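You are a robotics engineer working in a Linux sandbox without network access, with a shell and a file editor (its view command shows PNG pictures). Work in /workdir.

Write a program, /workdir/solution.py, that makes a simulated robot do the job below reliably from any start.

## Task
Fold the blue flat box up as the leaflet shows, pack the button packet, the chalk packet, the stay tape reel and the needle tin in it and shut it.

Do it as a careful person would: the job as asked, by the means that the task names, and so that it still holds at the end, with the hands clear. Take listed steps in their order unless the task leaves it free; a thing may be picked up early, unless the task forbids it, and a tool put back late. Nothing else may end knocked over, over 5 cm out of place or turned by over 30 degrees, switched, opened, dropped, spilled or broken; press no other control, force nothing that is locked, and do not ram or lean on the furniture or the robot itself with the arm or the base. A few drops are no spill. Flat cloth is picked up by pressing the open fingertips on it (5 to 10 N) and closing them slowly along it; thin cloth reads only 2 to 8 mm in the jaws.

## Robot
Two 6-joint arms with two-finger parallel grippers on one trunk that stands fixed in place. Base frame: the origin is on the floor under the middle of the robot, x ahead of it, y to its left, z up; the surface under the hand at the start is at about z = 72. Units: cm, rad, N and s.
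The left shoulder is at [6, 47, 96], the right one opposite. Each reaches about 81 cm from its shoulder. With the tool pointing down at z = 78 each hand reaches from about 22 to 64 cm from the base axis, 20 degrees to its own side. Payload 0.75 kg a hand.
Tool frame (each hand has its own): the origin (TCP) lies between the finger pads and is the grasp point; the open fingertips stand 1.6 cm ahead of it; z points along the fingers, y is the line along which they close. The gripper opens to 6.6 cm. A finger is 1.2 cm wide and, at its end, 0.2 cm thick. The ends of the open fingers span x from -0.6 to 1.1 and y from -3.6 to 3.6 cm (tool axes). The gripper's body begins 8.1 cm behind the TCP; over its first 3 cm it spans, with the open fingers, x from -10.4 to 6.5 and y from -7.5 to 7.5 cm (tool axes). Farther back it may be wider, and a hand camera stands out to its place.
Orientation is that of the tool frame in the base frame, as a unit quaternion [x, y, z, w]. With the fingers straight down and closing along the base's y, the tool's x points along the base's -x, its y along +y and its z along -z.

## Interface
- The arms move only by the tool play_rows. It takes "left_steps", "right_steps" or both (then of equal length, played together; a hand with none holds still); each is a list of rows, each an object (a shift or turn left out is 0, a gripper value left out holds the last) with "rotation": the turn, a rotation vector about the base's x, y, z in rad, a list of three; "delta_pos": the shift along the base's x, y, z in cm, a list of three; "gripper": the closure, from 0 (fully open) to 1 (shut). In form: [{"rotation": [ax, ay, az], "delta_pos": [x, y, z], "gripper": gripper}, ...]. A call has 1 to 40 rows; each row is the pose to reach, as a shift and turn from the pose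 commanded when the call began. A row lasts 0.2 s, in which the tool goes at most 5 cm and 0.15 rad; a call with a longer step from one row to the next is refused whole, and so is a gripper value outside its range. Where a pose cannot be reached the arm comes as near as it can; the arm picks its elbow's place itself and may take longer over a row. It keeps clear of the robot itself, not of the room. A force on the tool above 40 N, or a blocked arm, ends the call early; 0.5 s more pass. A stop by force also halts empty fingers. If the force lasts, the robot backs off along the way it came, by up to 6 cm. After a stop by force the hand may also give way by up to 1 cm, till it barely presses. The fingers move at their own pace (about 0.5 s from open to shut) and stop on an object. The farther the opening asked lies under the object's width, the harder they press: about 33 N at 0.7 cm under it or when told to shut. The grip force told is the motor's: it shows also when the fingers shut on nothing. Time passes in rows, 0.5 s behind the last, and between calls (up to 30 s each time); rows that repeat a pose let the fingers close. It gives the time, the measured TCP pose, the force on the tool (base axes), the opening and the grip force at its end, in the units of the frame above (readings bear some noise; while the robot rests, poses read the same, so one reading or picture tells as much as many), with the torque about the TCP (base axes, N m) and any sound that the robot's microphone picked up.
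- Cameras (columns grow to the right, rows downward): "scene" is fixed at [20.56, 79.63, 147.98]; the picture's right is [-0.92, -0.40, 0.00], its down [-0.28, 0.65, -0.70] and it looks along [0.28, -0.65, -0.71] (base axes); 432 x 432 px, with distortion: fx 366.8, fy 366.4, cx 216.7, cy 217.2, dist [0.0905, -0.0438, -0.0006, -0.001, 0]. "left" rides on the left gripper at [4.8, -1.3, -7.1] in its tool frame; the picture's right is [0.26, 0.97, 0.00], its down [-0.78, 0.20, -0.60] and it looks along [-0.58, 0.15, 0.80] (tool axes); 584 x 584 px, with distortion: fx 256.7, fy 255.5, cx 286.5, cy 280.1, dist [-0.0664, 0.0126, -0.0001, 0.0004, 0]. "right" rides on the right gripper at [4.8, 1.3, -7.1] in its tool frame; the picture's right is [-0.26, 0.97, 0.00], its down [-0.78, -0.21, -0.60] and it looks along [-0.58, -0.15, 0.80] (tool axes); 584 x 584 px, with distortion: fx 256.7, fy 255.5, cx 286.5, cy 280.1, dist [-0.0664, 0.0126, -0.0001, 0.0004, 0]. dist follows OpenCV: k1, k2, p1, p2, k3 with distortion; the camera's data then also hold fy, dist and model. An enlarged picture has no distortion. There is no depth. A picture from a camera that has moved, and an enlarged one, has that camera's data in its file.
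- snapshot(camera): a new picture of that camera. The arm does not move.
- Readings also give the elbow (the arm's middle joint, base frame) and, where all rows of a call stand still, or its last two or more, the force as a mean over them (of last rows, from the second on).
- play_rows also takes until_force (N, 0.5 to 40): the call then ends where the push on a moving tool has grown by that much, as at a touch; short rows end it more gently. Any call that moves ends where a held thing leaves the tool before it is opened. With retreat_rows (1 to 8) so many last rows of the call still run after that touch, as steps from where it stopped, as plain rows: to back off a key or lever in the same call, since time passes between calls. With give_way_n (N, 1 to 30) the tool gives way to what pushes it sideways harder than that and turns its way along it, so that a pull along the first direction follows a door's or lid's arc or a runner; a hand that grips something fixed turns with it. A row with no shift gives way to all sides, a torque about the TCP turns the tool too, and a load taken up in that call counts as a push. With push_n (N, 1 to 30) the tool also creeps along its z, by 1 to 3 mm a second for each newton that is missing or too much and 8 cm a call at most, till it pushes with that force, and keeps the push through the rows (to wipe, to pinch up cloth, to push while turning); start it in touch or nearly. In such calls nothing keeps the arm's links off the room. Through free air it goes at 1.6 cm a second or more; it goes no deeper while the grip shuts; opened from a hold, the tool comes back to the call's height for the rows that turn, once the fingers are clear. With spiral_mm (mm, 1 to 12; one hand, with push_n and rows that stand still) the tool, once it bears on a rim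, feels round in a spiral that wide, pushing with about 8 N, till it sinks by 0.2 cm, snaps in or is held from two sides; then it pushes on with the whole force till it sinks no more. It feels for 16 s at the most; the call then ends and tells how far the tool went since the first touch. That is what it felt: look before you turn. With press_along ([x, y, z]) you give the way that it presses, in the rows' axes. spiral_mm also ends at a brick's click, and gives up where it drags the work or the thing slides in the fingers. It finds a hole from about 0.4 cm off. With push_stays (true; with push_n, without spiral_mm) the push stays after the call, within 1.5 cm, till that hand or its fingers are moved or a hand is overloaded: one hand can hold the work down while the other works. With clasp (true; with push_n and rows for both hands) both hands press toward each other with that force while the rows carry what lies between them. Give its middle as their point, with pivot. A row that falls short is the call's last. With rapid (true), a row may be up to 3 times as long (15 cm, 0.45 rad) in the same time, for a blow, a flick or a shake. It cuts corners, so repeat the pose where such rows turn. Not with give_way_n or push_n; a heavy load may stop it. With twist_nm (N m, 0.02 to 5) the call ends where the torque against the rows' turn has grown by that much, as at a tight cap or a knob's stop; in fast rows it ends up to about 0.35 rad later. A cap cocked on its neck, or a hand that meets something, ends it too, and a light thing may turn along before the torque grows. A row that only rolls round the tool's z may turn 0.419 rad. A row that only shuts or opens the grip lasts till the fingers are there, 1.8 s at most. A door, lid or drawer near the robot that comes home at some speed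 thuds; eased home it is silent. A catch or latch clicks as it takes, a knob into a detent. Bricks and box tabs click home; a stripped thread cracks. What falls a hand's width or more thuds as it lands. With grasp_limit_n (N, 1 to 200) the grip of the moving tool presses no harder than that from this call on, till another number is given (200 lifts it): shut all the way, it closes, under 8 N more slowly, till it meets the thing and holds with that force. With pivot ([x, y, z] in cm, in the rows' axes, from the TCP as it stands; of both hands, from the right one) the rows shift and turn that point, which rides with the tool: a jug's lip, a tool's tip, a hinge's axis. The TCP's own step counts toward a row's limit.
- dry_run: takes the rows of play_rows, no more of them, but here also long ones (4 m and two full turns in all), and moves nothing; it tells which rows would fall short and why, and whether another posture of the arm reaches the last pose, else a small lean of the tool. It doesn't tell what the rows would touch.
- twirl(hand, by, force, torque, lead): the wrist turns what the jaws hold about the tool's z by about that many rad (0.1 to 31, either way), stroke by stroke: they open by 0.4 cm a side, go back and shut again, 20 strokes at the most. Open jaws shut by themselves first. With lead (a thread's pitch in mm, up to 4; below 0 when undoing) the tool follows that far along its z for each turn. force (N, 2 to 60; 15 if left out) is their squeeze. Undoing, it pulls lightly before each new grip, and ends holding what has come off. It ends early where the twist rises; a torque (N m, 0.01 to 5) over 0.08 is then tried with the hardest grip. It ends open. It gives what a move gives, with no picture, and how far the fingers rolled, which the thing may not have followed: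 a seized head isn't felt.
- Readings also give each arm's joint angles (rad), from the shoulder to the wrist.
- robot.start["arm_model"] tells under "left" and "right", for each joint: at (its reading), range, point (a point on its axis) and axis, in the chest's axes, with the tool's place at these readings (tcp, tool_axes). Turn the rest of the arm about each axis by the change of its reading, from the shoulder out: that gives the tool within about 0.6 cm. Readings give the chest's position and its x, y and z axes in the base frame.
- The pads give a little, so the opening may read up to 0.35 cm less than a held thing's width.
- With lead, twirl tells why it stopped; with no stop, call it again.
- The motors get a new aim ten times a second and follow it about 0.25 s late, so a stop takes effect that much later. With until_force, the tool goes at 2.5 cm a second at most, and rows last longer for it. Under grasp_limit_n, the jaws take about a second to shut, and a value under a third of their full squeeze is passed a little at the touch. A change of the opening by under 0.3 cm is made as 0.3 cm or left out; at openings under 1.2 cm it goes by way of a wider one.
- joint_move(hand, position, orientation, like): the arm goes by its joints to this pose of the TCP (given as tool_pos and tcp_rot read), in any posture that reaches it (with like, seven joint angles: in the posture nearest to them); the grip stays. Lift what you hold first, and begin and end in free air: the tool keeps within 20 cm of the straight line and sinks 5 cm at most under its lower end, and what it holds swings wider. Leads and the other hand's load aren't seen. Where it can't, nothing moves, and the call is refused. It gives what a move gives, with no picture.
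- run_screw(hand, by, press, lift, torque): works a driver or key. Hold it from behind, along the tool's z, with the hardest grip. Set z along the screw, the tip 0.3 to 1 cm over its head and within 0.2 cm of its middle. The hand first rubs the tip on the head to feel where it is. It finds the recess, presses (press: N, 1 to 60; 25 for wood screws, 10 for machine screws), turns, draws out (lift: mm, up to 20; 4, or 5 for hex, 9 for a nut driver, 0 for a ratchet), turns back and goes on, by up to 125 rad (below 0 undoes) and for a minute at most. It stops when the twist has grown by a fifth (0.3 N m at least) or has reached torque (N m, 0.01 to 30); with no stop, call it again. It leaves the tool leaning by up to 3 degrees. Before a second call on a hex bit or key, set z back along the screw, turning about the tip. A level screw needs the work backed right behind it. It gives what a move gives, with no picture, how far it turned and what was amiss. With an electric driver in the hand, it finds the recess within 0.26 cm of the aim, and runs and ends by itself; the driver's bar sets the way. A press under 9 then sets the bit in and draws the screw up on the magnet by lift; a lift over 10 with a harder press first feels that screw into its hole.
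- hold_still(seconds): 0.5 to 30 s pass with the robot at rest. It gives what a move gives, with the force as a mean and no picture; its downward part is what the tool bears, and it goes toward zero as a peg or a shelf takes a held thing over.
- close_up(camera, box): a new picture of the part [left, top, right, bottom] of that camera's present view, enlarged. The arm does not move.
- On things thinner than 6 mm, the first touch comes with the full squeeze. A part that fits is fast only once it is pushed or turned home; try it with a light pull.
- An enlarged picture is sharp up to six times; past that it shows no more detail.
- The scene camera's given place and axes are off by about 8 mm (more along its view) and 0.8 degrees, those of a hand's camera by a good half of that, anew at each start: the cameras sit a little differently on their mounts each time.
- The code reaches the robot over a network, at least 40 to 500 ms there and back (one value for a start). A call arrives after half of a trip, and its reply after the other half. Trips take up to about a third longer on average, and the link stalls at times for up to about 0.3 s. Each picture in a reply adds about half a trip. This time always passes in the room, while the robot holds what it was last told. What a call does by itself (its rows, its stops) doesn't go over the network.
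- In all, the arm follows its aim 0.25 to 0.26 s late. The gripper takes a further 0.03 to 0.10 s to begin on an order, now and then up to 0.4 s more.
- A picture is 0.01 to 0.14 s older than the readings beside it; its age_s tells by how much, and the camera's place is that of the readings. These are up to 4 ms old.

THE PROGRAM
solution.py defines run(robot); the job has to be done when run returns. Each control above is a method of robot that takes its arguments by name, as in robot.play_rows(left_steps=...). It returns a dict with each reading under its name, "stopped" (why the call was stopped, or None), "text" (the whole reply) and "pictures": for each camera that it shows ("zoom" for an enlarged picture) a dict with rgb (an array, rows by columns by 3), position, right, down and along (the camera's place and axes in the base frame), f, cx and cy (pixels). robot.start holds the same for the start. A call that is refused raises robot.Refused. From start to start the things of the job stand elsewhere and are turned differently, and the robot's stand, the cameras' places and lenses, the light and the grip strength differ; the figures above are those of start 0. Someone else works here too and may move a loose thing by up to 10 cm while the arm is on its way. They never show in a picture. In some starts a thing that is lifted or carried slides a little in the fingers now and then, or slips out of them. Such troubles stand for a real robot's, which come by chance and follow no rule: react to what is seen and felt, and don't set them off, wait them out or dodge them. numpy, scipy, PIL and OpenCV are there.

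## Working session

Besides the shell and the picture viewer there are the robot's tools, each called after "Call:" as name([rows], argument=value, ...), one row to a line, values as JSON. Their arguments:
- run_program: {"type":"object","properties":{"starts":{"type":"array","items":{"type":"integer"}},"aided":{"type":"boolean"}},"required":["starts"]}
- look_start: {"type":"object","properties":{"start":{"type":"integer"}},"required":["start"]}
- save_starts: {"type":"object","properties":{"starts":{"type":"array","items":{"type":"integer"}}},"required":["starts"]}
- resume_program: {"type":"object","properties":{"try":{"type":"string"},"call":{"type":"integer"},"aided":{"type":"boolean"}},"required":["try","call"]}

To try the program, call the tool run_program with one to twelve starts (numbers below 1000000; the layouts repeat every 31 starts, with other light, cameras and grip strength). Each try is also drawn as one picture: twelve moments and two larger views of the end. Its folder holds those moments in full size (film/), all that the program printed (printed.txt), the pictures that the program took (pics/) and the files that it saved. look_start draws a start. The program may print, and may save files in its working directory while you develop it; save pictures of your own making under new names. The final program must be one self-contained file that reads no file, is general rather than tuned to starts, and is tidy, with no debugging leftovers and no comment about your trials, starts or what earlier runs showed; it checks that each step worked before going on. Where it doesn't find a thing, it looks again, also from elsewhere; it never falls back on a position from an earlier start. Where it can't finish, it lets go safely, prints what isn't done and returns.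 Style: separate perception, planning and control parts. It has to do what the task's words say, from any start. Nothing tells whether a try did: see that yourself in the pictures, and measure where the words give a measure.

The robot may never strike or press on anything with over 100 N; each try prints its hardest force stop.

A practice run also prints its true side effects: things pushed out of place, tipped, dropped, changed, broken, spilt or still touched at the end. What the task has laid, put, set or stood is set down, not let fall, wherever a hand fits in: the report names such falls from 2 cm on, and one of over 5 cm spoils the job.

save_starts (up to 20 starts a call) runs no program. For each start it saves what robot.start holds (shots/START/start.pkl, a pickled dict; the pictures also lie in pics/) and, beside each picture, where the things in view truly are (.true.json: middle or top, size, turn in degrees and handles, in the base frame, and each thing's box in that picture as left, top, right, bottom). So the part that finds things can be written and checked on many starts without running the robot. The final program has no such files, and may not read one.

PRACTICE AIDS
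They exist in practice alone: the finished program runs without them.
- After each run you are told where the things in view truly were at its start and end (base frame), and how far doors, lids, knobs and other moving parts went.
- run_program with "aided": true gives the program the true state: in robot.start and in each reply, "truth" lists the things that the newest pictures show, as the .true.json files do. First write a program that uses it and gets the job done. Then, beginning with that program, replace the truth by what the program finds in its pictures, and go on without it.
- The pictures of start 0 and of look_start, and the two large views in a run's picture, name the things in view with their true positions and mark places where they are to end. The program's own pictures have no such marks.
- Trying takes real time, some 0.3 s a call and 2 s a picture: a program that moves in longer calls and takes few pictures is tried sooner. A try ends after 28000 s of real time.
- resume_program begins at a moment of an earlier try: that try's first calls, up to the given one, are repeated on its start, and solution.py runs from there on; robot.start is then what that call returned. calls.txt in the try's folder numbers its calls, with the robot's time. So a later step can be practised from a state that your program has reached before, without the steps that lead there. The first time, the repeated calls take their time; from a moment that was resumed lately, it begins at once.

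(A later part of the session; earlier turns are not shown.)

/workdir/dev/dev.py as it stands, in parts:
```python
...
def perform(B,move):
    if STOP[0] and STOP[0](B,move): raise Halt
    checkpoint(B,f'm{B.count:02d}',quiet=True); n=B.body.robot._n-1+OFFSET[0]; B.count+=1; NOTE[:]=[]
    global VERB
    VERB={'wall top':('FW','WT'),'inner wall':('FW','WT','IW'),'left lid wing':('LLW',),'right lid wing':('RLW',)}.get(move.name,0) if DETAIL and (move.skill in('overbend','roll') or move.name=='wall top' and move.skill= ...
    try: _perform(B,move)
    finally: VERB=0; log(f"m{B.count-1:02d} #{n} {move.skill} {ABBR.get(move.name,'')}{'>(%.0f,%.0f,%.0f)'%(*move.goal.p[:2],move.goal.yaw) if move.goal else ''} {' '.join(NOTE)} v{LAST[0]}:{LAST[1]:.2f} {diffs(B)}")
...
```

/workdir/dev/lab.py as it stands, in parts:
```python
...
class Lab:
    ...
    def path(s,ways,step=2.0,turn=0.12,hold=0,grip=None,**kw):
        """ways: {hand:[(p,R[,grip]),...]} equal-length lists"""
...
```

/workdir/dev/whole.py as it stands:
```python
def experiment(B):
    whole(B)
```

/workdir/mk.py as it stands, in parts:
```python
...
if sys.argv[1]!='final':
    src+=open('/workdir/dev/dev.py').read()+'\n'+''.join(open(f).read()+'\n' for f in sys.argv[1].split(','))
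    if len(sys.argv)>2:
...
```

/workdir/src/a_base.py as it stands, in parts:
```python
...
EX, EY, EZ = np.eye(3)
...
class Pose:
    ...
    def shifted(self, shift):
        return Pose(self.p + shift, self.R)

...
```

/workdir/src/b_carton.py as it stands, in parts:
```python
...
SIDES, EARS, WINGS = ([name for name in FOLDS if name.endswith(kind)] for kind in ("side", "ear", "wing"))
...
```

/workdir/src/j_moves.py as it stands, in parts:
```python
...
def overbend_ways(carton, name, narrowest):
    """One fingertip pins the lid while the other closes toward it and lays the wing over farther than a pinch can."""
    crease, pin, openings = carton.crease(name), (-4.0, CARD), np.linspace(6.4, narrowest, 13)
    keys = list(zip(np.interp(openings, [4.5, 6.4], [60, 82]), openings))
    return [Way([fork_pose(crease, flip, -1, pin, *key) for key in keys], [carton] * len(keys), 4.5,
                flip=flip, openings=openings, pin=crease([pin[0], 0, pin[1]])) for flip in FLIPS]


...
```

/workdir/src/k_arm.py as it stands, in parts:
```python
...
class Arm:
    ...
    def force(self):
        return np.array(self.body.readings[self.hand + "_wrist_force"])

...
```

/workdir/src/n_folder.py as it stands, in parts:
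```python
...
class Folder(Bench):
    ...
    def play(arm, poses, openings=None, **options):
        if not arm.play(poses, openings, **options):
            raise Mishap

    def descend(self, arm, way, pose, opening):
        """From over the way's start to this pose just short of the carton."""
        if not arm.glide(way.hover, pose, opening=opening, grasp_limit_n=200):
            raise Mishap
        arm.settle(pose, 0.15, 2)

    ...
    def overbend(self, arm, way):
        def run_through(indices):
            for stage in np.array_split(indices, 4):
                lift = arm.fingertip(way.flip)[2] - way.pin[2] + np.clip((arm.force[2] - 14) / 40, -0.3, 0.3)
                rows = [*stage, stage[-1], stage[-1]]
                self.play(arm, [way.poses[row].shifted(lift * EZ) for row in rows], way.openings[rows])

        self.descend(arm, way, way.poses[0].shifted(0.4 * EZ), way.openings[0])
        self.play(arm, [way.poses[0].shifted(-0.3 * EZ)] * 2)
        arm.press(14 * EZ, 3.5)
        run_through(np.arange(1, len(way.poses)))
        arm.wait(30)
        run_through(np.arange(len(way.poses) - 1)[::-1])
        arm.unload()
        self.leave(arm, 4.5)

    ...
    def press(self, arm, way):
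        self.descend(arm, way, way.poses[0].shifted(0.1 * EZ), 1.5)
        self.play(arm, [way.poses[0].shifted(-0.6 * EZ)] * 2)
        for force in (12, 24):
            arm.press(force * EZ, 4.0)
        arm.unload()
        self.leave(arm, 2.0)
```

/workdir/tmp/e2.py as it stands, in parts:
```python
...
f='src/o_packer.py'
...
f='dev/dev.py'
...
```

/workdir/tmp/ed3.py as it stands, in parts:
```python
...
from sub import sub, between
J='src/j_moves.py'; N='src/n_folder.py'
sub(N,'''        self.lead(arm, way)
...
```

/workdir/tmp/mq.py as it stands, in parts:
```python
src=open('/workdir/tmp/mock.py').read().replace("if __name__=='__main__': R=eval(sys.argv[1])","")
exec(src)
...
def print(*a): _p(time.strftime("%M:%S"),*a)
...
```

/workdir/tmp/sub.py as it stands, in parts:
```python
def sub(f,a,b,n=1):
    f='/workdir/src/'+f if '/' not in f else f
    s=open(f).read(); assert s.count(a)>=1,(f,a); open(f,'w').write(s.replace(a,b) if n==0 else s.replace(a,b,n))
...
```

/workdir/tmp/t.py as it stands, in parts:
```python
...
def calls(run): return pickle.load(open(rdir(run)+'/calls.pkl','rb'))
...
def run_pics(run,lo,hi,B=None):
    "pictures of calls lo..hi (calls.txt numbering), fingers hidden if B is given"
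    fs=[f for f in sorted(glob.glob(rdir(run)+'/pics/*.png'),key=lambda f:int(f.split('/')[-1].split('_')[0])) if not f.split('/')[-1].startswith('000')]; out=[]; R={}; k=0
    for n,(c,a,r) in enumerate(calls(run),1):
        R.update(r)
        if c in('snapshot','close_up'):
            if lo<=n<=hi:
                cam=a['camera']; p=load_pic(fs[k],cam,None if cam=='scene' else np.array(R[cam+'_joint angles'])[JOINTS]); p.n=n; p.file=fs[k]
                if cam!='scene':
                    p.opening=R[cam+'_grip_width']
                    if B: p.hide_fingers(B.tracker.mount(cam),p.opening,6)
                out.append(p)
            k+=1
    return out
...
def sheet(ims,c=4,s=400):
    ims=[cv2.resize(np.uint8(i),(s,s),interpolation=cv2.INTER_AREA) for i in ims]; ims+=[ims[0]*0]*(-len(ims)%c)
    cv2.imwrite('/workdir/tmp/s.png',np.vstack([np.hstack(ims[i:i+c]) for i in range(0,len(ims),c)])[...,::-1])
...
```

```bash
cd /workdir && cat src/k_arm.py; cat src/h_reach.py
```

```text
# ---------------------------------------------------------------- control: the arms

class Body:
    """The link to the robot, with its latest readings."""

    def __init__(self, robot):
        self.robot, self.readings, self.clicks = robot, dict(robot.start), 0

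    def call(self, control, **arguments):
        try:
            reply = getattr(self.robot, control)(**arguments)
        except self.robot.Refused as refusal:
            raise Trouble(f"{control} was refused: {refusal}") from None
        self.readings.update(reply)
        self.clicks += sum(line.count("click") for line in reply["text"].splitlines() if line.startswith("heard"))
        return reply

    def joints(self, hand):
        return np.array(self.readings[hand + "_joint angles"])[JOINTS]

    def read_pose(self, hand):
        return Pose(self.readings[hand + "_tool_pos"],
                    Rotation.from_quat(self.readings[hand + "_tcp_rot"]).as_matrix())

    def picture(self, camera, data):
        return Picture(camera, data, None if camera == "scene" else self.joints(camera))


class Arm:
    """One arm, driven in true poses: the tracker's joint offsets are taken out of every command."""

    def __init__(self, body, tracker, hand):
        self.body, self.tracker, self.hand = body, tracker, hand
        self.linkage = tracker.linkages[hand]

    @property
    def joints(self):
        return self.body.joints(self.hand) + self.tracker.offsets(self.hand)

    @property
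    def pose(self):
        as_read = self.linkage.tool(self.body.joints(self.hand))
        return self.linkage.tool(self.joints) @ as_read.inverse() @ self.body.read_pose(self.hand)

    @property
    def opening(self):
        return self.body.readings[self.hand + "_grip_width"]

    @property
    def is_holding(self):
        return self.opening > 1.2 and self.body.readings[self.hand + "_grip_force"] > 3

    @property
    def force(self):
        return np.array(self.body.readings[self.hand + "_wrist_force"])

    @property
    def torque(self):
        return np.array(self.body.readings[self.hand + "_wrist_torque"])

    def fingertip(self, side):
        return self.pose([TIP_X, side * self.opening / 2, TIP_Z])

    def play(self, poses, openings=None, holding=False, **options):
        """Pass through the poses, one to a row; False if stopped by a force or, when holding, by a lost grip."""
        joints, _ = self.linkage.track(np.array([pose.p for pose in poses]), np.array([pose.R for pose in poses]),
                                       self.joints)
        anchor = last = self.body.read_pose(self.hand)
        aims = []
        for q, opening in zip(joints, np.broadcast_to(np.nan if openings is None else openings, len(poses))):
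            aim = self.linkage.tool(q - self.tracker.offsets(self.hand))
            aims += [(pose, opening) for pose in densified([last, aim], ROW_SHIFT, ROW_TURN)]
            last = aim
        releases = 0 if holding else 3
        while aims:
            rows = []
            for aim, opening in aims[:40]:
                rows.append({"delta_pos": (aim.p - anchor.p).tolist(),
                             "rotation": rotvec_of(aim.R @ anchor.R.T).tolist()})
                if np.isfinite(opening):
                    rows[-1]["gripper"] = float(np.clip(1 - opening / FULL_OPENING, 0, 1))
            stopped = self.body.call("play_rows", **{self.hand + "_steps": rows}, **options)["stopped"]
            if not stopped:
                anchor, aims = aim, aims[40:]
            elif releases and "left the tool" in stopped:
                anchor, releases = self.body.read_pose(self.hand), releases - 1
                aims = aims[np.argmin([pose_gap(anchor, pose) for pose, _ in aims[:40]]):]
            else:
                return False
        return True

    def glide(self, *poses, step=2.0, opening=None, rest=1, **options):
        """Go straight from pose to pose, at most step cm to a row."""
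        path = densified([self.pose, *poses], step)
        return self.play(path + path[-1:] * rest, opening, **options)

    def settle(self, pose, within=0.12, tries=4):
        """Take out what the soft joints leave of a move."""
        for _ in range(tries):
            if pose_gap(self.pose, pose) < within:
                break
            self.glide(pose)

    def loaded(self, force):
        """The pose to command so that the tool, held where it is, pushes with this much more force."""
        tool, points, axes = self.linkage.chain(self.joints)
        torques = np.cross(axes, tool.p - points) @ np.asarray(force) / 100
        return self.linkage.tool(self.joints + torques / JOINT_STIFFNESS) @ tool.inverse() @ self.pose

    def press(self, force, within=2.5):
        """Bear down on what the tool touches till it pushes back with this force; False if it does not."""
        for _ in range(6):
            missing = force - self.force
            if np.linalg.norm(missing) < within:
                return True
            self.play([self.loaded(-0.8 * missing) if self.force[2] > 7 else self.pose.shifted(-0.25 * EZ)] * 2)
        return False

    def unload(self):
        self.play([self.loaded(self.force)] * 2)

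    def wait(self, seconds):
        self.body.call("hold_still", seconds=seconds)

    def grip(self, opening, **options):
        return self.play([self.pose], opening, **options)

    def swing(self, joints):
        """Go through free air to a posture; False if the robot finds no way there."""
        as_read = joints - self.tracker.offsets(self.hand)
        pose = self.linkage.tool(as_read)
        try:
            reply = self.body.call("joint_move", hand=self.hand, position=pose.p.tolist(),
                                   orientation=Rotation.from_matrix(pose.R).as_quat().tolist(),
                                   like=np.insert(as_read, 2, 0.0).tolist())
        except Trouble:
            return False
        if reply["stopped"]:
            raise Trouble("the arm met something on its way")
        return True

    def snapshot(self):
        picture = self.body.picture(self.hand, self.body.call("snapshot", camera=self.hand)["pictures"][self.hand])
        picture.hide_fingers(self.tracker.mount(self.hand), self.opening, 6)
        if self.is_holding:
            picture.hide_load(self.tracker.mount(self.hand))
        return picture


# ---------------------------------------------------------------- planning: what an arm can do, and where

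PLATFORM_FRONT, PLATFORM_HEIGHT = 17.5, 12.0
TIGHTEST_ELBOW = 2.87
HAND_POINTS = np.array([[x, y, z] for x in (-3, 3) for y in (-7.5, 7.5) for z in (-8.1, -11)]
                       + [[-10.4, y, z] for y in (-2.3, 2.3) for z in (-8.1, -12)] + [[6.5, 0, -7]]
                       + [[x, y, -20] for x in (-4, 4) for y in (-4, 4)])


def stacked(poses):
    return np.array([pose.p for pose in poses]), np.array([pose.R for pose in poses])


def tool_at(tip, z, y):
    """The tool pose with the middle between the fingertips at this point."""
    R = axes_from(z, y)
    return Pose(tip - R @ [TIP_X, 0, TIP_Z], R)


def map_values(grid, points):
    cells = np.int32((points[..., :2] - GRID_ORIGIN) / CELL + 0.5)
    return grid[np.clip(cells[..., 1], 0, len(grid) - 1), np.clip(cells[..., 0], 0, grid.shape[1] - 1)]


class Room:
    """What the hands and the carton have to keep clear of."""

    UNKNOWN_HEIGHT = 10.0

    def __init__(self):
        self.edge, self.far, self.low = PLATFORM_FRONT, 62.0, 0.0
        self.free = np.zeros(GRID_X.shape, np.uint8)
        self.space, self.space_aloft, self.heights = np.zeros((3, *GRID_X.shape), np.float32)

    def learn(self, bare, carton):
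        """Take in the bare table: its near edge, the leaflet's foot, and where things may stand."""
        under = cv2.dilate(covered_cells(carton.corners().values()), disc(3))
        labels = cv2.connectedComponents(bare | under | self.free)[1]
        self.free = np.uint8(labels == np.median(labels[under > 0]))
        rows = (bare & self.free)[np.abs(GRID_Y[:, 0] - 20) < 35] > 0
        self.edge = float(np.percentile(GRID_X[0, rows[rows.any(1)].argmax(1)], 20))
        self.free[GRID_X < self.edge + 2] = 1
        blocked = (self.free == 0) & (GRID_X > 55) & (np.abs(GRID_Y - 25) < 15)
        self.far = float(GRID_X[blocked].min(initial=75.0))
        self.space = cv2.distanceTransform(self.free, cv2.DIST_L2, 5) * CELL
        self.heights = np.float32(self.space < 1.0) * self.UNKNOWN_HEIGHT

    def lower(self, outline, height):
        """Note that nothing within this outline stands higher, so that the hands and the lid may pass over it."""
        cells = covered_cells([outline])
        self.heights[cells > 0] = np.minimum(self.heights[cells > 0], height)
        self.space_aloft, self.low = cv2.distanceTransform(self.free | cells, cv2.DIST_L2, 5) * CELL, height

    def clearance(self, p, R):
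        """For tool poses, the least room left round the hand's body, in cm."""
        points = p[..., None, :] + np.einsum("...ij,nj->...ni", R, HAND_POINTS)
        x, y, z = np.moveaxis(points - TABLE_Z * EZ, -1, 0)
        gaps = [z + 1.5 - map_values(self.heights, points), np.maximum(x - PLATFORM_FRONT, z - PLATFORM_HEIGHT),
                np.maximum(self.far - x + 0.25 * z, -15 - y)]
        return np.min(gaps, (0, -1))

    def berth(self, points):
        """For sets of the carton's points, the least room left round them, in cm."""
        aloft = map_values(self.space_aloft, points) * (points[..., 2] > TABLE_Z + self.low + 1.0)
        return np.minimum(np.maximum(map_values(self.space, points), aloft), points[..., 0] - PLATFORM_FRONT).min(-1)


def path_merit(linkage, room, p, R):
    """For paths (second last axis of p): the joints along the better wrist posture, and an ease from 1 down.

    Below 0 the path is out of reach, runs into a joint's limit or the room, or spins the wrist too fast.
    """
    first = linkage.solve(p[..., 0, :], R[..., 0, :, :])[0]
    clear = room.clearance(p, R).min(-1) / 3.0
    options = []
    for start in (first, linkage.flipped(first)):
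        q, spare = linkage.track(p, R, start)
        jerk = np.abs(np.diff(q, axis=-2, prepend=q[..., :1, :])).max((-1, -2))
        terms = [clear, (spare.min(-1) - 1.0) / 7.0, (linkage.slack(q).min(-1) - 0.08) / 0.4, (0.75 - jerk) / 0.5,
                 (TIGHTEST_ELBOW - q[..., 2].max(-1)) / 0.25]
        options.append((q, np.minimum(np.min(terms, 0), 1.0) - 0.03 * np.abs(q[..., 3]).mean(-1)))
    (q0, ease0), (q1, ease1) = options
    return np.where((ease0 >= ease1)[..., None, None], q0, q1), np.maximum(ease0, ease1)


def view_poses(mount, target, distance, slopes):
    """Tool poses from which the hand camera has the target just above the fingertips."""
    sight_in_tool = unit(mount.R @ [0, -0.22, 1])
    poses = []
    for slope in slopes:
        for bearing in np.arange(0, 360, 45 if slope < 80 else 120):
            sight = -np.array([cosd(slope) * cosd(bearing), cosd(slope) * sind(bearing), sind(slope)])
            for roll in np.arange(0, 360, 45):
                R = axes_from(sight, [cosd(roll), sind(roll), 0]) @ axes_from(sight_in_tool, EY).T
                if R[2, 2] < -0.55:
                    poses.append(Pose(target - distance * sight - R @ mount.p, R))
    return poses


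def reachable_views(tracker, room, hand, target, distance, slopes, floor):
    """Easy poses, with their joints, that show the target and keep the fingers off the carton and above the floor.

    If there are only a few at this distance, those from farther off are added.
    """
    rim, views = rim_points(tracker.carton), []
    for farther in (0, 5, 10):
        poses = view_poses(tracker.mount(hand), target, distance + farther, slopes)
        p, R = stacked(poses)
        q, ease = path_merit(tracker.linkages[hand], room, p[:, None], R[:, None])
        good = np.flatnonzero((ease > 0.3) & (p[:, 2] > floor) & (np.abs(q[:, 0, 3]) < 1.9))
        views += [(poses[i], q[i, 0]) for i in good if tool_gap(poses[i], rim) > 2.0]
        if len(views) > 9:
            break
    return [pose for pose, _ in views], np.array([q for _, q in views]).reshape(-1, 6)


def calibration_postures(tracker, room, hand, target, start, count):
    """Postures that show the target and differ from each other as much as may be, in a handy order."""
    _, options = reachable_views(tracker, room, hand, target, 28, (50, 70), TABLE_Z + 12)
    options = options[np.abs(options[:, 5]) < 2.4]
    chosen, weights = [start], np.array([2, 2, 2, 1, 2, 0.7])
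    for _ in range(min(count, len(options))):
        gaps = np.min([np.linalg.norm((options - q) * weights, axis=1) for q in chosen], 0)
        chosen.append(options[gaps.argmax()])
    return sorted(chosen[1:], key=lambda q: q[3] + 0.3 * q[5])


def telling_view(tracker, room, hand, template, start, folds, taken):
    """The posture from which the hand camera tells most about these folds and the carton's place."""
    carton, mount = tracker.carton, tracker.mount(hand)
    corners = carton.corners()
    target = np.mean([corners[name].mean(0) for name in ["floor", *folds]], 0)
    poses, options = reachable_views(tracker, room, hand, target, 27, (52, 68), ceiling(carton))
    if not poses:
        return None
    nearby = np.argsort(np.abs(options - start).sum(1))[:32]
    placed, merits = carton.placements(), []
    for index in nearby:
        camera = poses[index] @ mount
        chosen, points, _, _ = visible_rim(carton, camera.p)
        pixels = template.project(points, camera)
        seen = template.in_view(pixels, 10) & (sample(template.fingers, pixels[None], 1.0)[0] < 0.1)
        merit = np.log(seen.sum() + 5.0) - 0.12 * np.abs(options[index] - start).sum()
        for name in folds:
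            swing = np.cross(placed[name].R @ PANELS[name].axis, points - placed[name](PANELS[name].hinge))
            motion = np.linalg.norm(template.project(points + 0.02 * swing, camera) - pixels, axis=1)
            merit += 0.5 * np.log((motion ** 2)[seen & RIM_MOVED_BY[chosen, FOLDS.index(name)]].sum() + 1) / len(folds)
        merits.append(merit - sum(3 * np.exp(-np.linalg.norm(camera.p - eye) / 12) for eye in taken))
    return options[nearby[np.argmax(merits)]]
```

```bash
cd /workdir && ls runs/084_start97/pics/*.png | sed 's/.*\///;s/.png//' | sort -n | awk -F_ '$1>640 && $1<1070' | tr '\n' ' '; echo; grep -c . runs/084_start97/calls.txt; cat sheet.py; cat runs/084_start97/pics/834_left.json | head -c 1500; ls runs/084_start97 runs/084_start97/film
```

```text
650_left 652_left 654_left 675_left 677_left 679_left 695_left 697_left 699_left 711_left 713_left 715_left 738_left 740_left 742_left 763_left 765_left 768_left 782_left 784_left 786_left 799_left 801_left 803_left 818_left 820_left 823_left 835_left 837_left 839_left 859_left 862_left 864_left 877_left 879_left 881_left 901_left 903_left 905_left 918_left 920_left 922_left 942_left 944_left 946_left 959_left 961_left 963_left 983_left 985_left 987_left 1000_left 1002_left 1004_left 1025_left 1027_left 1029_left 1048_left 1050_left 1052_left 1054_zoom 1056_left 1058_left 1060_left 1062_left 1064_left 1068_left 
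1447
#!/usr/bin/env python3
"""sheet.py [run-substring] [pattern...] : contact sheet of the pictures of the last (or given) run -> tmp/s.png"""
import sys,glob,os,argparse
from PIL import Image,ImageDraw
ap=argparse.ArgumentParser(); ap.add_argument('-r',default=''); ap.add_argument('-c',type=int,default=3); ap.add_argument('-s',type=int,default=440); ap.add_argument('-o',default='tmp/s.png'); ap.add_argument('-g',type=float,default=1.0); ap.add_argument('-q',action='store_true'); ap.add_argument('pat',nargs='*')
a=ap.parse_args()
d=sorted([x for x in glob.glob('/workdir/runs/*') if a.r in os.path.basename(x)],key=lambda x:int(os.path.basename(x).split('_')[0]))[-1]
fs=[f for f in sorted(glob.glob(d+'/pics/*.png')) if not os.path.basename(f).startswith('000')]+sorted(glob.glob(d+'/v_*.png'))+sorted(glob.glob(d+'/v_*.jpg'))
if a.pat: fs=[f for f in fs if any(p in os.path.basename(f) for p in a.pat)]
if not a.q and os.path.exists(d+'/log.txt'): print(open(d+'/log.txt').read())
print(d,len(fs))
fs=fs[:a.c*(4000//a.s)]
if fs:
    n=len(fs); c=min(a.c,n); W=Image.new('RGB',(c*a.s,((n+c-1)//c)*a.s))
    for i,f in enumerate(fs):
        im=Image.open(f).convert('RGB').resize((a.s,a.s),Image.LANCZOS)
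        if a.g!=1: im=im.point(lambda v:255*(v/255)**a.g)
        ImageDraw.Draw(im).text((3,3),os.path.basename(f)[:-4],fill=(255,255,0)); W.paste(im,((i%c)*a.s,(i//c)*a.s))
    W.save('/workdir/'+a.o)
runs/084_start97:
calls.txt
film
film.png
pics
printed.txt
solution.py

runs/084_start97/film:
00_0s.png
01_43s.png
02_123s.png
03_228s.png
04_363s.png
05_756s.png
06_932s.png
07_1273s.png
08_1574s.png
09_1936s.png
10_2666s.png
11_2886s.pngcat: runs/084_start97/pics/834_left.json: No such file or directory
```

```bash
cd /workdir && cat > tmp/v97.py <<'E'
from t import *
d='/workdir/runs/084_start97'
cs=[l.split() for l in open(d+'/calls.txt')]
sn=[int(c[0]) for c in cs if len(c)>3 and c[3] in('snapshot','close_up')]
fs=[f for f in sorted(glob.glob(d+'/pics/*.png'),key=lambda f:int(f.split('/')[-1].split('_')[0])) if not f.split('/')[-1].startswith('000')]
M=dict(zip(sn,fs)); print(len(sn),len(fs))
if __name__=='__main__':
    want=[int(a) for a in sys.argv[1:]]
    print([(n,M[n].split('/')[-1]) for n in want])
    ims=[]
    for n in want:
        im=cv2.imread(M[n])[...,::-1].copy(); cv2.putText(im,str(n),(5,25),0,1,(255,255,0),2); ims.append(im)
    sheet(ims,3,560)
E
cd tmp && python3 v97.py 779 799 801 820 839 841
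```

```text
243 243
[(779, '839_left.png'), (799, '859_left.png'), (801, '862_left.png'), (820, '881_left.png'), (839, '901_left.png'), (841, '903_left.png')]
```

View /workdir/tmp/s.png

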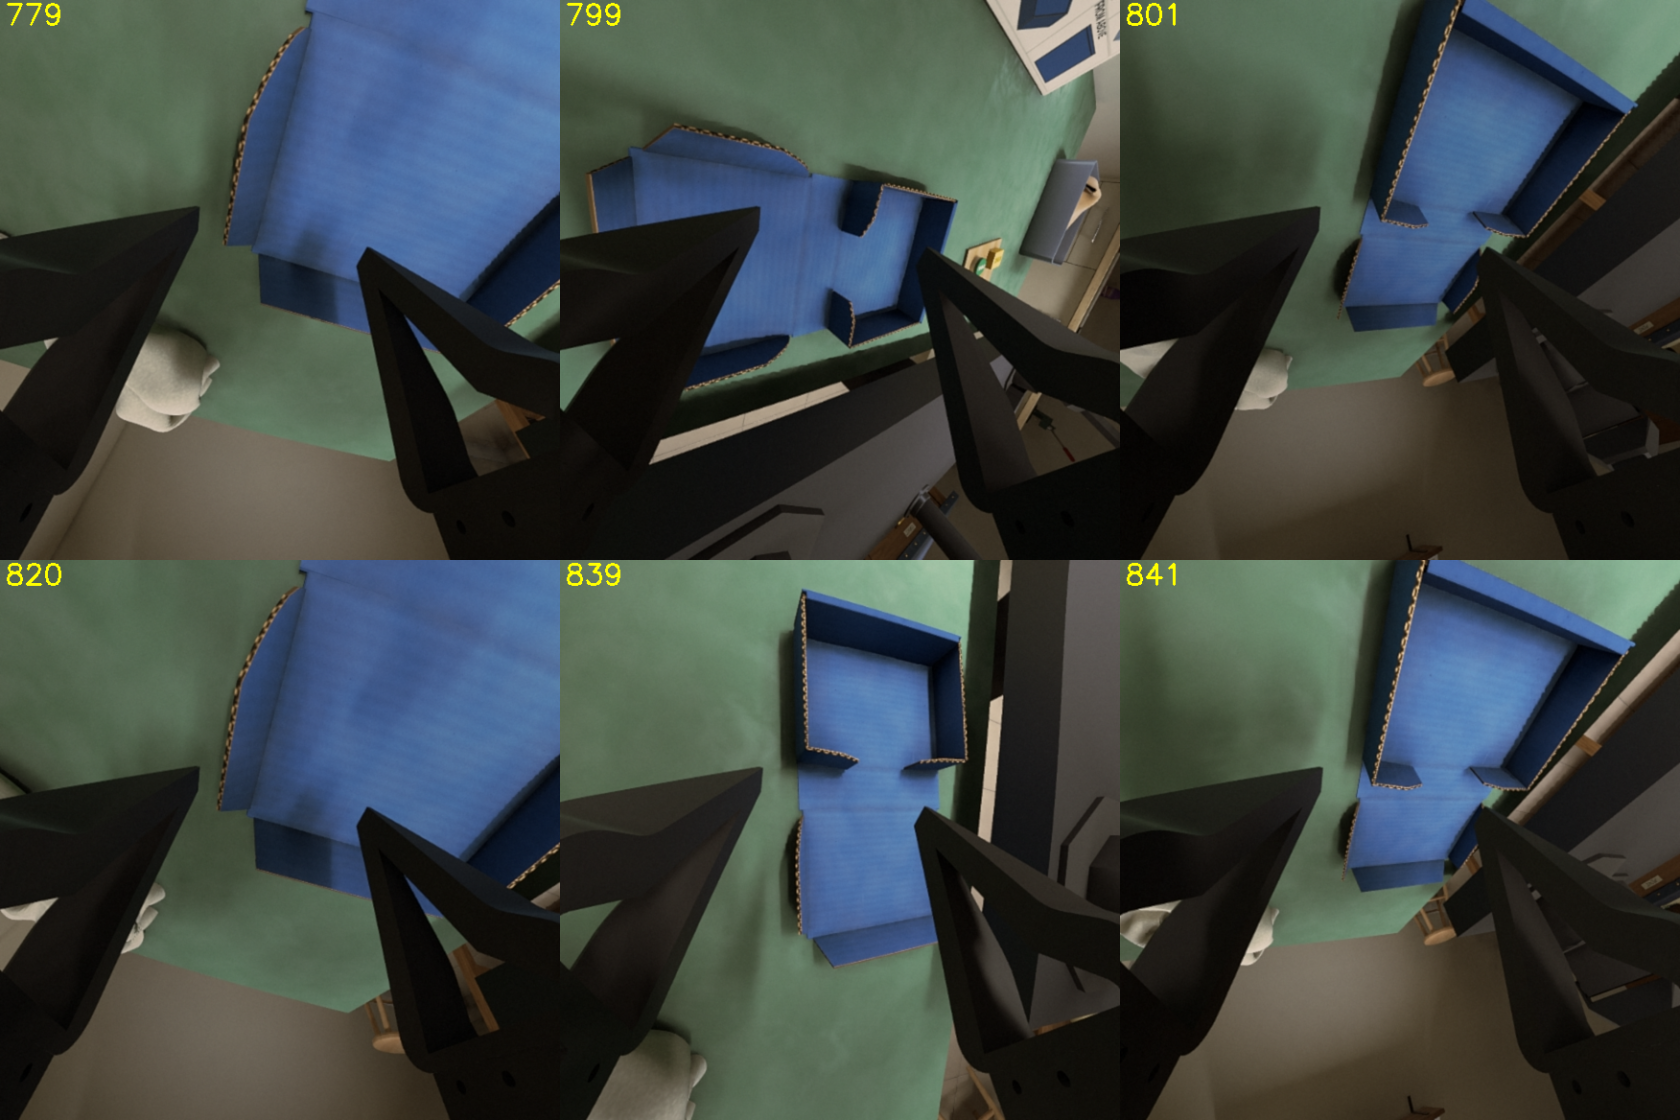

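```bash
cd /workdir && mkdir -p bak/c14 && cp src/*.py bak/c14/ && cat tmp/sub.py && python3 - <<'E'
import sys; sys.path.insert(0,'tmp')
from sub import sub
sub('src/n_folder.py',"""np.clip((arm.force[2] - 14) / 40, -0.3, 0.3)
                rows =""","""np.clip((arm.force[2] - pinning) / 40, -0.3, 0.3)
                rows =""")
sub('src/n_folder.py',"""        self.descend(arm, way, way.poses[0].shifted(0.4 * EZ), way.openings[0])
        self.play(arm, [way.poses[0].shifted(-0.3 * EZ)] * 2)
        arm.press(14 * EZ, 3.5)
""","""        pinning = 14 if self.tries["overbend", way.name] < 2 else 24
        self.descend(arm, way, way.poses[0].shifted(0.4 * EZ), way.openings[0])
        self.play(arm, [way.poses[0].shifted(-0.3 * EZ)] * 2)
        arm.press(pinning * EZ, 3.5)
""")
sub('src/j_moves.py',"""                flip=flip, openings=openings, pin=""","""                name=name, flip=flip, openings=openings, pin=""")
sub('dev/dev.py',"""(move.skill in('overbend','roll') or move.name=='wall top' and move.skill=='pinch')""","""(move.skill in('overbend','roll') or move.name in WINGS and move.skill=='pinch')""")
E
./mk.py dev/pk.py,dev/whole.py; cat lg.sh
```

```text
def sub(f,a,b,n=1):
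    f='/workdir/src/'+f if '/' not in f else f
    s=open(f).read(); assert s.count(a)>=1,(f,a); open(f,'w').write(s.replace(a,b) if n==0 else s.replace(a,b,n))
def between(f,a,b,new):
    f='/workdir/src/'+f if '/' not in f else f
    s=open(f).read(); i=s.index(a); j=s.index(b,i) if b else len(s); open(f,'w').write(s[:i]+new+s[j:])
#!/bin/bash
# compact log
cat /workdir/runs/$1/log.txt | grep -v "the held thing left the tool\|force on the tool changed by" | sed -E 's/ (FW|WT|IW|LS|RS|LFE|RFE)90\??( |$)/ /g; s/ (FW|WT|IW|LS|RS|LFE|RFE)90\??( |$)/ /g; s/ [LR]BE(8[3-9]|9[0-2])\??( |$)/ /g;s/ [LR]BE(8[3-9]|9[0-2])\??( |$)/ /g' | cut -c1-${2:-150}
```

Call:
run_program(starts=[97,98], aided=true)

```text
start 97: the program ran to its end; ended at 1910 s after 973 calls; force stops 0; side effects: none; picture: runs/086_start97/film.png
truly, at the start (base frame, cm): blue flat box middle [34.9, 21.0, 72.1], turned 29.0 degrees; button packet middle [26.9, -7.4, 73.6], turned -75.0 degrees; blue flat box inside top [34.9, 21.1, 72.3], turned 29.0 degrees; chalk packet middle [37.4, -13.4, 73.6], turned -75.0 degrees; stay tape reel middle [29.2, -15.7, 73.6], turned -75.0 degrees; needle tin middle [35.2, -5.1, 73.6], turned -75.0 degrees; trimmings board middle [32.2, -10.4, 72.4], turned -75.0 degrees; blue flat box front wall middle [39.7, 12.4, 72.1], turned to -0.0 degrees (shut 90.0, open 0.0); blue flat box wall top middle [41.0, 10.1, 72.1], turned to -0.0 degrees (shut 90.0, open 0.0); blue flat box right side middle [45.0, 26.6, 72.1], turned to 0.0 degrees (shut 90.0, open 0.0); blue flat box back wall middle [30.2, 29.5, 72.1], turned to -0.0 degrees (shut 90.0, open 0.0); blue flat box left side middle [24.9, 15.3, 72.1], turned to 0.0 degrees (shut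 90.0, open 0.0); blue flat box inner wall middle [42.3, 7.8, 72.1], turned to 0.0 degrees (shut 90.0, open 0.0); blue flat box right front ear middle [49.9, 17.9, 72.1], turned to -0.0 degrees (shut 90.0, open 0.0); blue flat box left front ear middle [29.8, 6.6, 72.1], turned to -0.0 degrees (shut 90.0, open 0.0); blue flat box right back ear middle [40.2, 35.1, 72.1], turned to 0.0 degrees (shut 90.0, open 0.0)
truly, at the end (base frame, cm): blue flat box middle [31.9, 7.6, 72.1], turned -2.0 degrees; button packet middle [28.2, 11.2, 73.1], turned -92.0 degrees; blue flat box inside top [31.9, 7.8, 72.3], turned -2.0 degrees; chalk packet middle [36.0, 5.6, 73.1], turned -91.0 degrees; needle tin middle [36.3, 10.9, 73.1], turned -79.0 degrees; work basket middle [54.5, -48.0, 76.5], turned 0.0 degrees; beige shorts middle [56.6, -47.4, 75.7], its own corners (two of the hem, then the upper outer ends) [[57.6, -42.8, 72.5], [44.6, -43.7, 72.5], [44.8, -54.2, 73.0], [59.6, -56.7, 72.6]], the middle of its top edge [49.0, -49.4, 72.5], 18% lying open; pressing cloth middle [54.4, 70.1, 74.4], its own corners [[53.4, 68.0, 73.7], [47.0, 80.5, 73.1], [50.7, 78.8, 75.0], [68.2, 59.8, 72.1]], 28% lying open; trimmings board middle [32.2, -10.6, 72.4], turned -75.0 degrees
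truly, parts that move: blue flat box front wall turns from 90 (shut) to 0 (open) degrees: -0 at the start, -0 to 92 on the way, 89.4 at the end; blue flat box wall top turns from 90 (shut) to 0 (open) degrees: -0 at the start, -0 to 97.7 on the way, 86.3 at the end; blue flat box right side turns from 90 (shut) to 0 (open) degrees: 0 at the start, 0 to 140.3 on the way, 89.1 at the end; blue flat box back wall turns from 90 (shut) to 0 (open) degrees: -0 at the start, -1.4 to 90.5 on the way, 87.3 at the end; blue flat box left side turns from 90 (shut) to 0 (open) degrees: 0 at the start, 0 to 140 on the way, 89.2 at the end; blue flat box inner wall turns from 90 (shut) to 0 (open) degrees: 0 at the start, -0.4 to 105.9 on the way, 92.8 at the end; blue flat box right front ear turns from 90 (shut) to 0 (open) degrees: -0 at the start, -8.6 to 145.5 on the way, 89.6 at the end; blue flat box left front ear turns from 90 (shut) to 0 (open) degrees: -0 at the start, -8 to 148.2 on the way, 89.6 at the end

start 98: the program ran to its end; ended at 2102 s after 1065 calls; force stops 0; side effects: none; picture: runs/086_start98/film.png
truly, at the start (base frame, cm): blue flat box middle [42.1, 18.7, 72.1], turned -25.0 degrees; button packet middle [38.5, -17.8, 73.6], turned -119.0 degrees; blue flat box inside top [42.2, 18.8, 72.3], turned -25.0 degrees; chalk packet middle [41.8, -29.6, 73.6], turned -119.0 degrees; stay tape reel middle [34.3, -25.3, 73.6], turned -119.0 degrees; needle tin middle [46.0, -22.1, 73.6], turned -119.0 degrees; blue flat box wall top middle [36.9, 7.3, 72.1], turned to -0.0 degrees (shut 90.0, open 0.0); blue flat box inner wall middle [35.8, 4.9, 72.1], turned to 0.0 degrees (shut 90.0, open 0.0); blue flat box front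 wall middle [38.1, 9.8, 72.1], turned to -0.0 degrees (shut 90.0, open 0.0); blue flat box left front ear middle [27.5, 14.4, 72.1], turned to -0.0 degrees (shut 90.0, open 0.0); trimmings board middle [40.1, -23.7, 72.4], turned -119.0 degrees; blue flat box right front ear middle [48.4, 4.8, 72.1], turned to -0.0 degrees (shut 90.0, open 0.0); blue flat box left side middle [31.6, 23.5, 72.1], turned to 0.0 degrees (shut 90.0, open 0.0); blue flat box right side middle [52.6, 13.9, 72.1], turned to 0.0 degrees (shut 90.0, open 0.0); blue flat box back wall middle [46.2, 27.6, 72.1], turned to -0.0 degrees (shut 90.0, open 0.0); blue flat box left back ear middle [35.7, 32.3, 72.1], turned to 0.0 degrees (shut 90.0, open 0.0)
truly, at the end (base frame, cm): blue flat box middle [36.0, -4.1, 72.1], turned -3.0 degrees; blue flat box inside top [36.0, -3.9, 72.3], turned -3.0 degrees; stay tape reel middle [39.9, -6.5, 73.1], turned -120.0 degrees; trimmings board middle [40.1, -23.7, 72.4], turned -119.0 degrees; blue flat box wall top middle [35.7, -11.2, 76.8], turned to 90.8 degrees (shut 90.0, open 0.0); blue flat box left front ear middle [29.4, -10.9, 74.5], turned to 89.6 degrees (shut 90.0, open 0.0); blue flat box front wall middle [35.6, -11.5, 74.5], turned to 89.4 degrees (shut 90.0, open 0.0); blue flat box inner wall middle [35.7, -10.8, 74.5], turned to 88.3 degrees (shut 90.0, open 0.0); blue flat box lid flap middle [35.7, -10.4, 74.8], turned to 86.4 degrees (shut 90.0, open 0.0); blue flat box right front ear middle [41.9, -11.5, 74.5], turned to 89.6 degrees (shut 90.0, open 0.0)
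truly, parts that move: blue flat box wall top turns from 90 (shut) to 0 (open) degrees: -0 at the start, -0 to 97.8 on the way, 90.8 at the end; blue flat box inner wall turns from 90 (shut) to 0 (open) degrees: 0 at the start, -5.6 to 108.1 on the way, 88.3 at the end; blue flat box front wall turns from 90 (shut) to 0 (open) degrees: -0 at the start, -0.8 to 91.9 on the way, 89.4 at the end; blue flat box left front ear turns from 90 (shut) to 0 (open) degrees: -0 at the start, -7.8 to 149.2 on the way, 89.6 at the end; blue flat box right front ear turns from 90 (shut) to 0 (open) degrees: -0 at the start, -8.7 to 148.9 on the way, 89.6 at the end; blue flat box left side turns from 90 (shut) to 0 (open) degrees: 0 at the start, 0 to 139.9 on the way, 89.9 at the end; blue flat box right side turns from 90 (shut) to 0 (open) degrees: 0 at the start, 0 to 140.3 on the way, 89.3 at the end; blue flat box back wall turns from 90 (shut) to 0 (open) degrees: -0 at the start, -1.5 to 90.6 on the way, 87.3 at the end
```

```bash
cd /workdir; ls runs | tail -4; ./lg.sh 086_start97 170 | grep "^m\|^t\|^c\|LET\|TROUB\|undone\|end\|see\|^    "
```

```text
084_start96
084_start97
086_start97
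086_start98
m00 #25 pry RS e(0,0.99) v2:0.95 (34.9,20.6,30)[-0.6,-0.1,-0] RS24
m01 #55 pry RS e(0,0.99) v2:0.88 (34.1,20.4,30)[-0.7,-0.2,0] RS39
m02 #81 pinch RS e(3,0.7) v2:0.89 (34.0,20.6,30)[-0.7,-0.1,-1] RS84
m03 #101 pinch >(38,42,-98) e(1,0.81) v2:0.96 (38.3,42.5,-100)[-0.5,-0.2,-0] RS84
m04 #119 pry LS e(0,0.99) v2:0.98 (37.9,41.6,-99)[-0.5,-0.2,-0] LS14 RS84
m05 #143 pry LS e(0,0.99) v2:0.95 (37.6,40.9,-97)[-0.5,-0.2,0] LS31 RS84
m06 #171 pry LS e(0,0.99) v2:0.90 (37.2,38.9,-96)[-0.5,-0.2,0] LS37 RS84
m07 #190 pinch LS e(1,0.94) v2:0.89 (37.0,38.6,-96)[-0.5,-0.2,-0] LS82 RS85
m08 #209 pinch LFE e(1,0.98) v2:0.92 (38.3,38.9,-92)[-0.6,-0.2,-0] LS81 LFE85 RS84
m09 #231 pinch LBE e(0,0.24) v2:0.90 (37.9,39.4,-95)[-0.6,-0.2,-1] LS79 LFE87 RS84
m10 #251 pinch LS e(1,0.9) v2:0.87 (37.2,39.9,-95)[-0.5,-0.3,-0] LS84 LFE86 RS85?
m11 #270 pinch RFE e(0,0.55) v2:0.92 (38.7,39.0,-103)[-0.5,-0.2,0] LS84 LFE86 RS82 RFE82
m12 #294 pinch RBE e(1,0.52) v2:0.90 (38.4,38.5,-101)[-0.6,-0.2,-0] LS85? LFE87 RS81 RFE84/81 
m13 #316 pinch >(33,44,-165) e(1,1.0) v2:0.92 (33.3,43.8,-165)[-0.6,-0.2,0] LS85 LFE86 RS82 RFE81? 
m14 #333 pinch >(33,44,-165) e(1,1.0) v2:0.92 (33.2,43.8,-165)[-0.6,-0.2,-0] LS85 LFE86 RS82 RFE81? 
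m15 #350 pinch FW e(1,0.74) v2:0.87 (33.2,44.1,-165)[-0.6,-0.3,-0] FW53 LS84 LFE87 RS81? RFE86 
m16 #376 pinch WT e(1,0.85) v2:0.83 (33.0,43.4,-165)[-0.6,-0.2,0] FW49 WT48 LS84 LFE86 RS82 RFE86 
m17 #396 roll IW e(1,0.77) v2:0.90 (32.5,42.7,-164)[-0.5,-0.2,-0] WT90/80 IW90/98 
m18 #432 press WT e(1,1.0) v2:0.83 (32.4,42.7,-163)[-0.5,-0.2,-1] LS90 
m19 #450 pry LLW e(0,0.92) v2:0.90 (32.1,43.1,-164)[-0.6,-0.2,-0] LS90 LLW14 
m20 #475 pry LLW e(0,0.98) v2:0.88 (30.9,43.5,-164)[-0.6,-0.3,0] LS90 LLW35 
m21 #501 pinch LLW e(5,0.72) v2:0.85 (31.1,43.4,-165)[-0.5,-0.3,-0] LS90 LLW85 
m22 #520 overbend LLW e(1,0.98) v2:0.88 (30.6,43.7,-165)[-0.6,-0.3,-0] LS90 LLW94 
m23 #544 pry FLAP e(1,0.84) v2:0.88 (30.3,45.1,-166)[-0.4,-0.2,-0] FLAP17? LLW94 
m24 #570 pry FLAP e(1,0.87) v2:0.83 (29.7,47.3,-166)[-0.5,-0.2,0] FLAP45? LLW94 
m25 #594 pinch FLAP e(2,0.71) v2:0.86 (29.7,47.5,-166)[-0.6,-0.2,0] FLAP65 LLW95 
m26 #611 pinch >(53,44,114) e(1,0.65) v2:0.80 (52.8,44.2,114)[-0.7,-0.3,-0] FLAP64? LLW96 
m27 #629 pry RLW e(0,0.94) glance 0.18 v2:0.89 (52.7,44.2,115)[-0.6,-0.2,-1] FLAP64 LLW95? RLW26
m28 #656 pry RLW e(0,0.99) v2:0.93 (52.3,44.9,115)[-0.5,-0.3,-0] FLAP66/63 LLW95? RLW44
m29 #681 pinch RLW e(3,0.55) v2:0.89 (52.3,44.4,115)[-0.5,-0.3,-1] FLAP65 LLW95 RLW84
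m30 #701 overbend RLW e(1,0.99) v2:0.87 (52.8,43.8,115)[-0.5,-0.3,-1] FLAP65 LLW95 RLW93
m31 #725 pinch BW e(1,0.57) v2:0.87 (52.3,43.9,116)[-0.5,-0.3,-0] WT90/87 BW37 FLAP63 LLW94 RLW94
checkpoint folded 750
m32 #755 pinch >(32,10,-4) e(0,0.68) v2:0.87 (32.2,10.1,-4)[-0.6,-0.1,-0] WT90/86 IW90/93 BW35 FLAP63 LLW94? RLW93
t33 #796 button packet left lean 15 e0.29 to [-3.9  3.6  0.2]
    e(0,0.68) T(28.0,13.5,73.1 y-94 t0) (31.9,9.9,-4)[-0.3,0.1,0] WT90/86 IW90/93 BW35 FLAP63? LLW94 RLW94?
t34 #817 chalk packet right lean 28 e0.45 to [ 3.9 -2.2  0.1]
    e(0,0.68) T(35.6,7.3,73.1 y-93 t0) (32.0,10.0,-4)[-0.5,-0.6,0] WT90/86 IW90/93 BW35 FLAP63? LLW94? RLW94?
t35 #838 needle tin left lean 28 e0.60 to [3.9 3.6 0.1]
    e(0,0.68) T(36.1,12.7,73.1 y-80 t0) (32.0,9.9,-4)[-0.3,-0.3,1] WT90/86 IW90/93 BW35/31 FLAP63? LLW94? RBE89/83 RLW94
t36 #856 stay tape reel right lean 15 e0.48 to [-3.9 -2.2  0.2]
    e(0,0.68) T(27.6,8.5,74.0 y-77 t24) (31.9,9.9,-4)[-0.2,-0.2,1] WT90/86 IW90/93 BW35/31 FLAP63? LLW94? RBE89/83 RLW94?
checkpoint packed 885
c37 #886 close right
   #904 see ['142:0.91+0.87'] BW88 LID54 FLAP65 | BW=90 LID=51 FLAP=63 LLW=94 RLW=94
   #916 see ['182:0.90+0.53', '160:0.72+0.50'] BW88 LID54 FLAP65 | BW=89 LID=88 FLAP=92 LLW=94 RLW=94
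    e(0,0.6) e(2,0.96) 143/63 142/63 141/63 157/64 159/78 156/122 162/123 172/95 170/95 176/92 176/92 176/92 MISHAP:see_lid/see_lid
    v2:0.85 BW51 LID55 FLAP69 | BW=52 LID=53 FLAP=70 LLW=94 RLW=94 (32.1,8.2,-2)[-0.4,0.1,0] 
c38 #927 close right
   #947 see ['145:0.91+0.71'] BW87 LID57 FLAP75 | BW=85 LID=60 FLAP=70 LLW=93 RLW=93
   #959 see ['178:0.95+0.81', '162:0.67+0.47'] BW89 LID89 FLAP92 | BW=87 LID=90 FLAP=89 LLW=93 RLW=93
    e(0,0.69) e(2,0.96) 146/70 145/70 144/70 156/70 160/73 154/116 165/116 171/92 171/92 177/89 177/89 177/89 177/89 179/88
    v2:0.89 BW85 LID92 FLAP89 | BW=87 LID=92 FLAP=87 LLW=93 RLW=93? (32.2,7.5,-2)[-0.3,0.1,-0] 
undone []
end #973 clock 1909.5 real 2922
```

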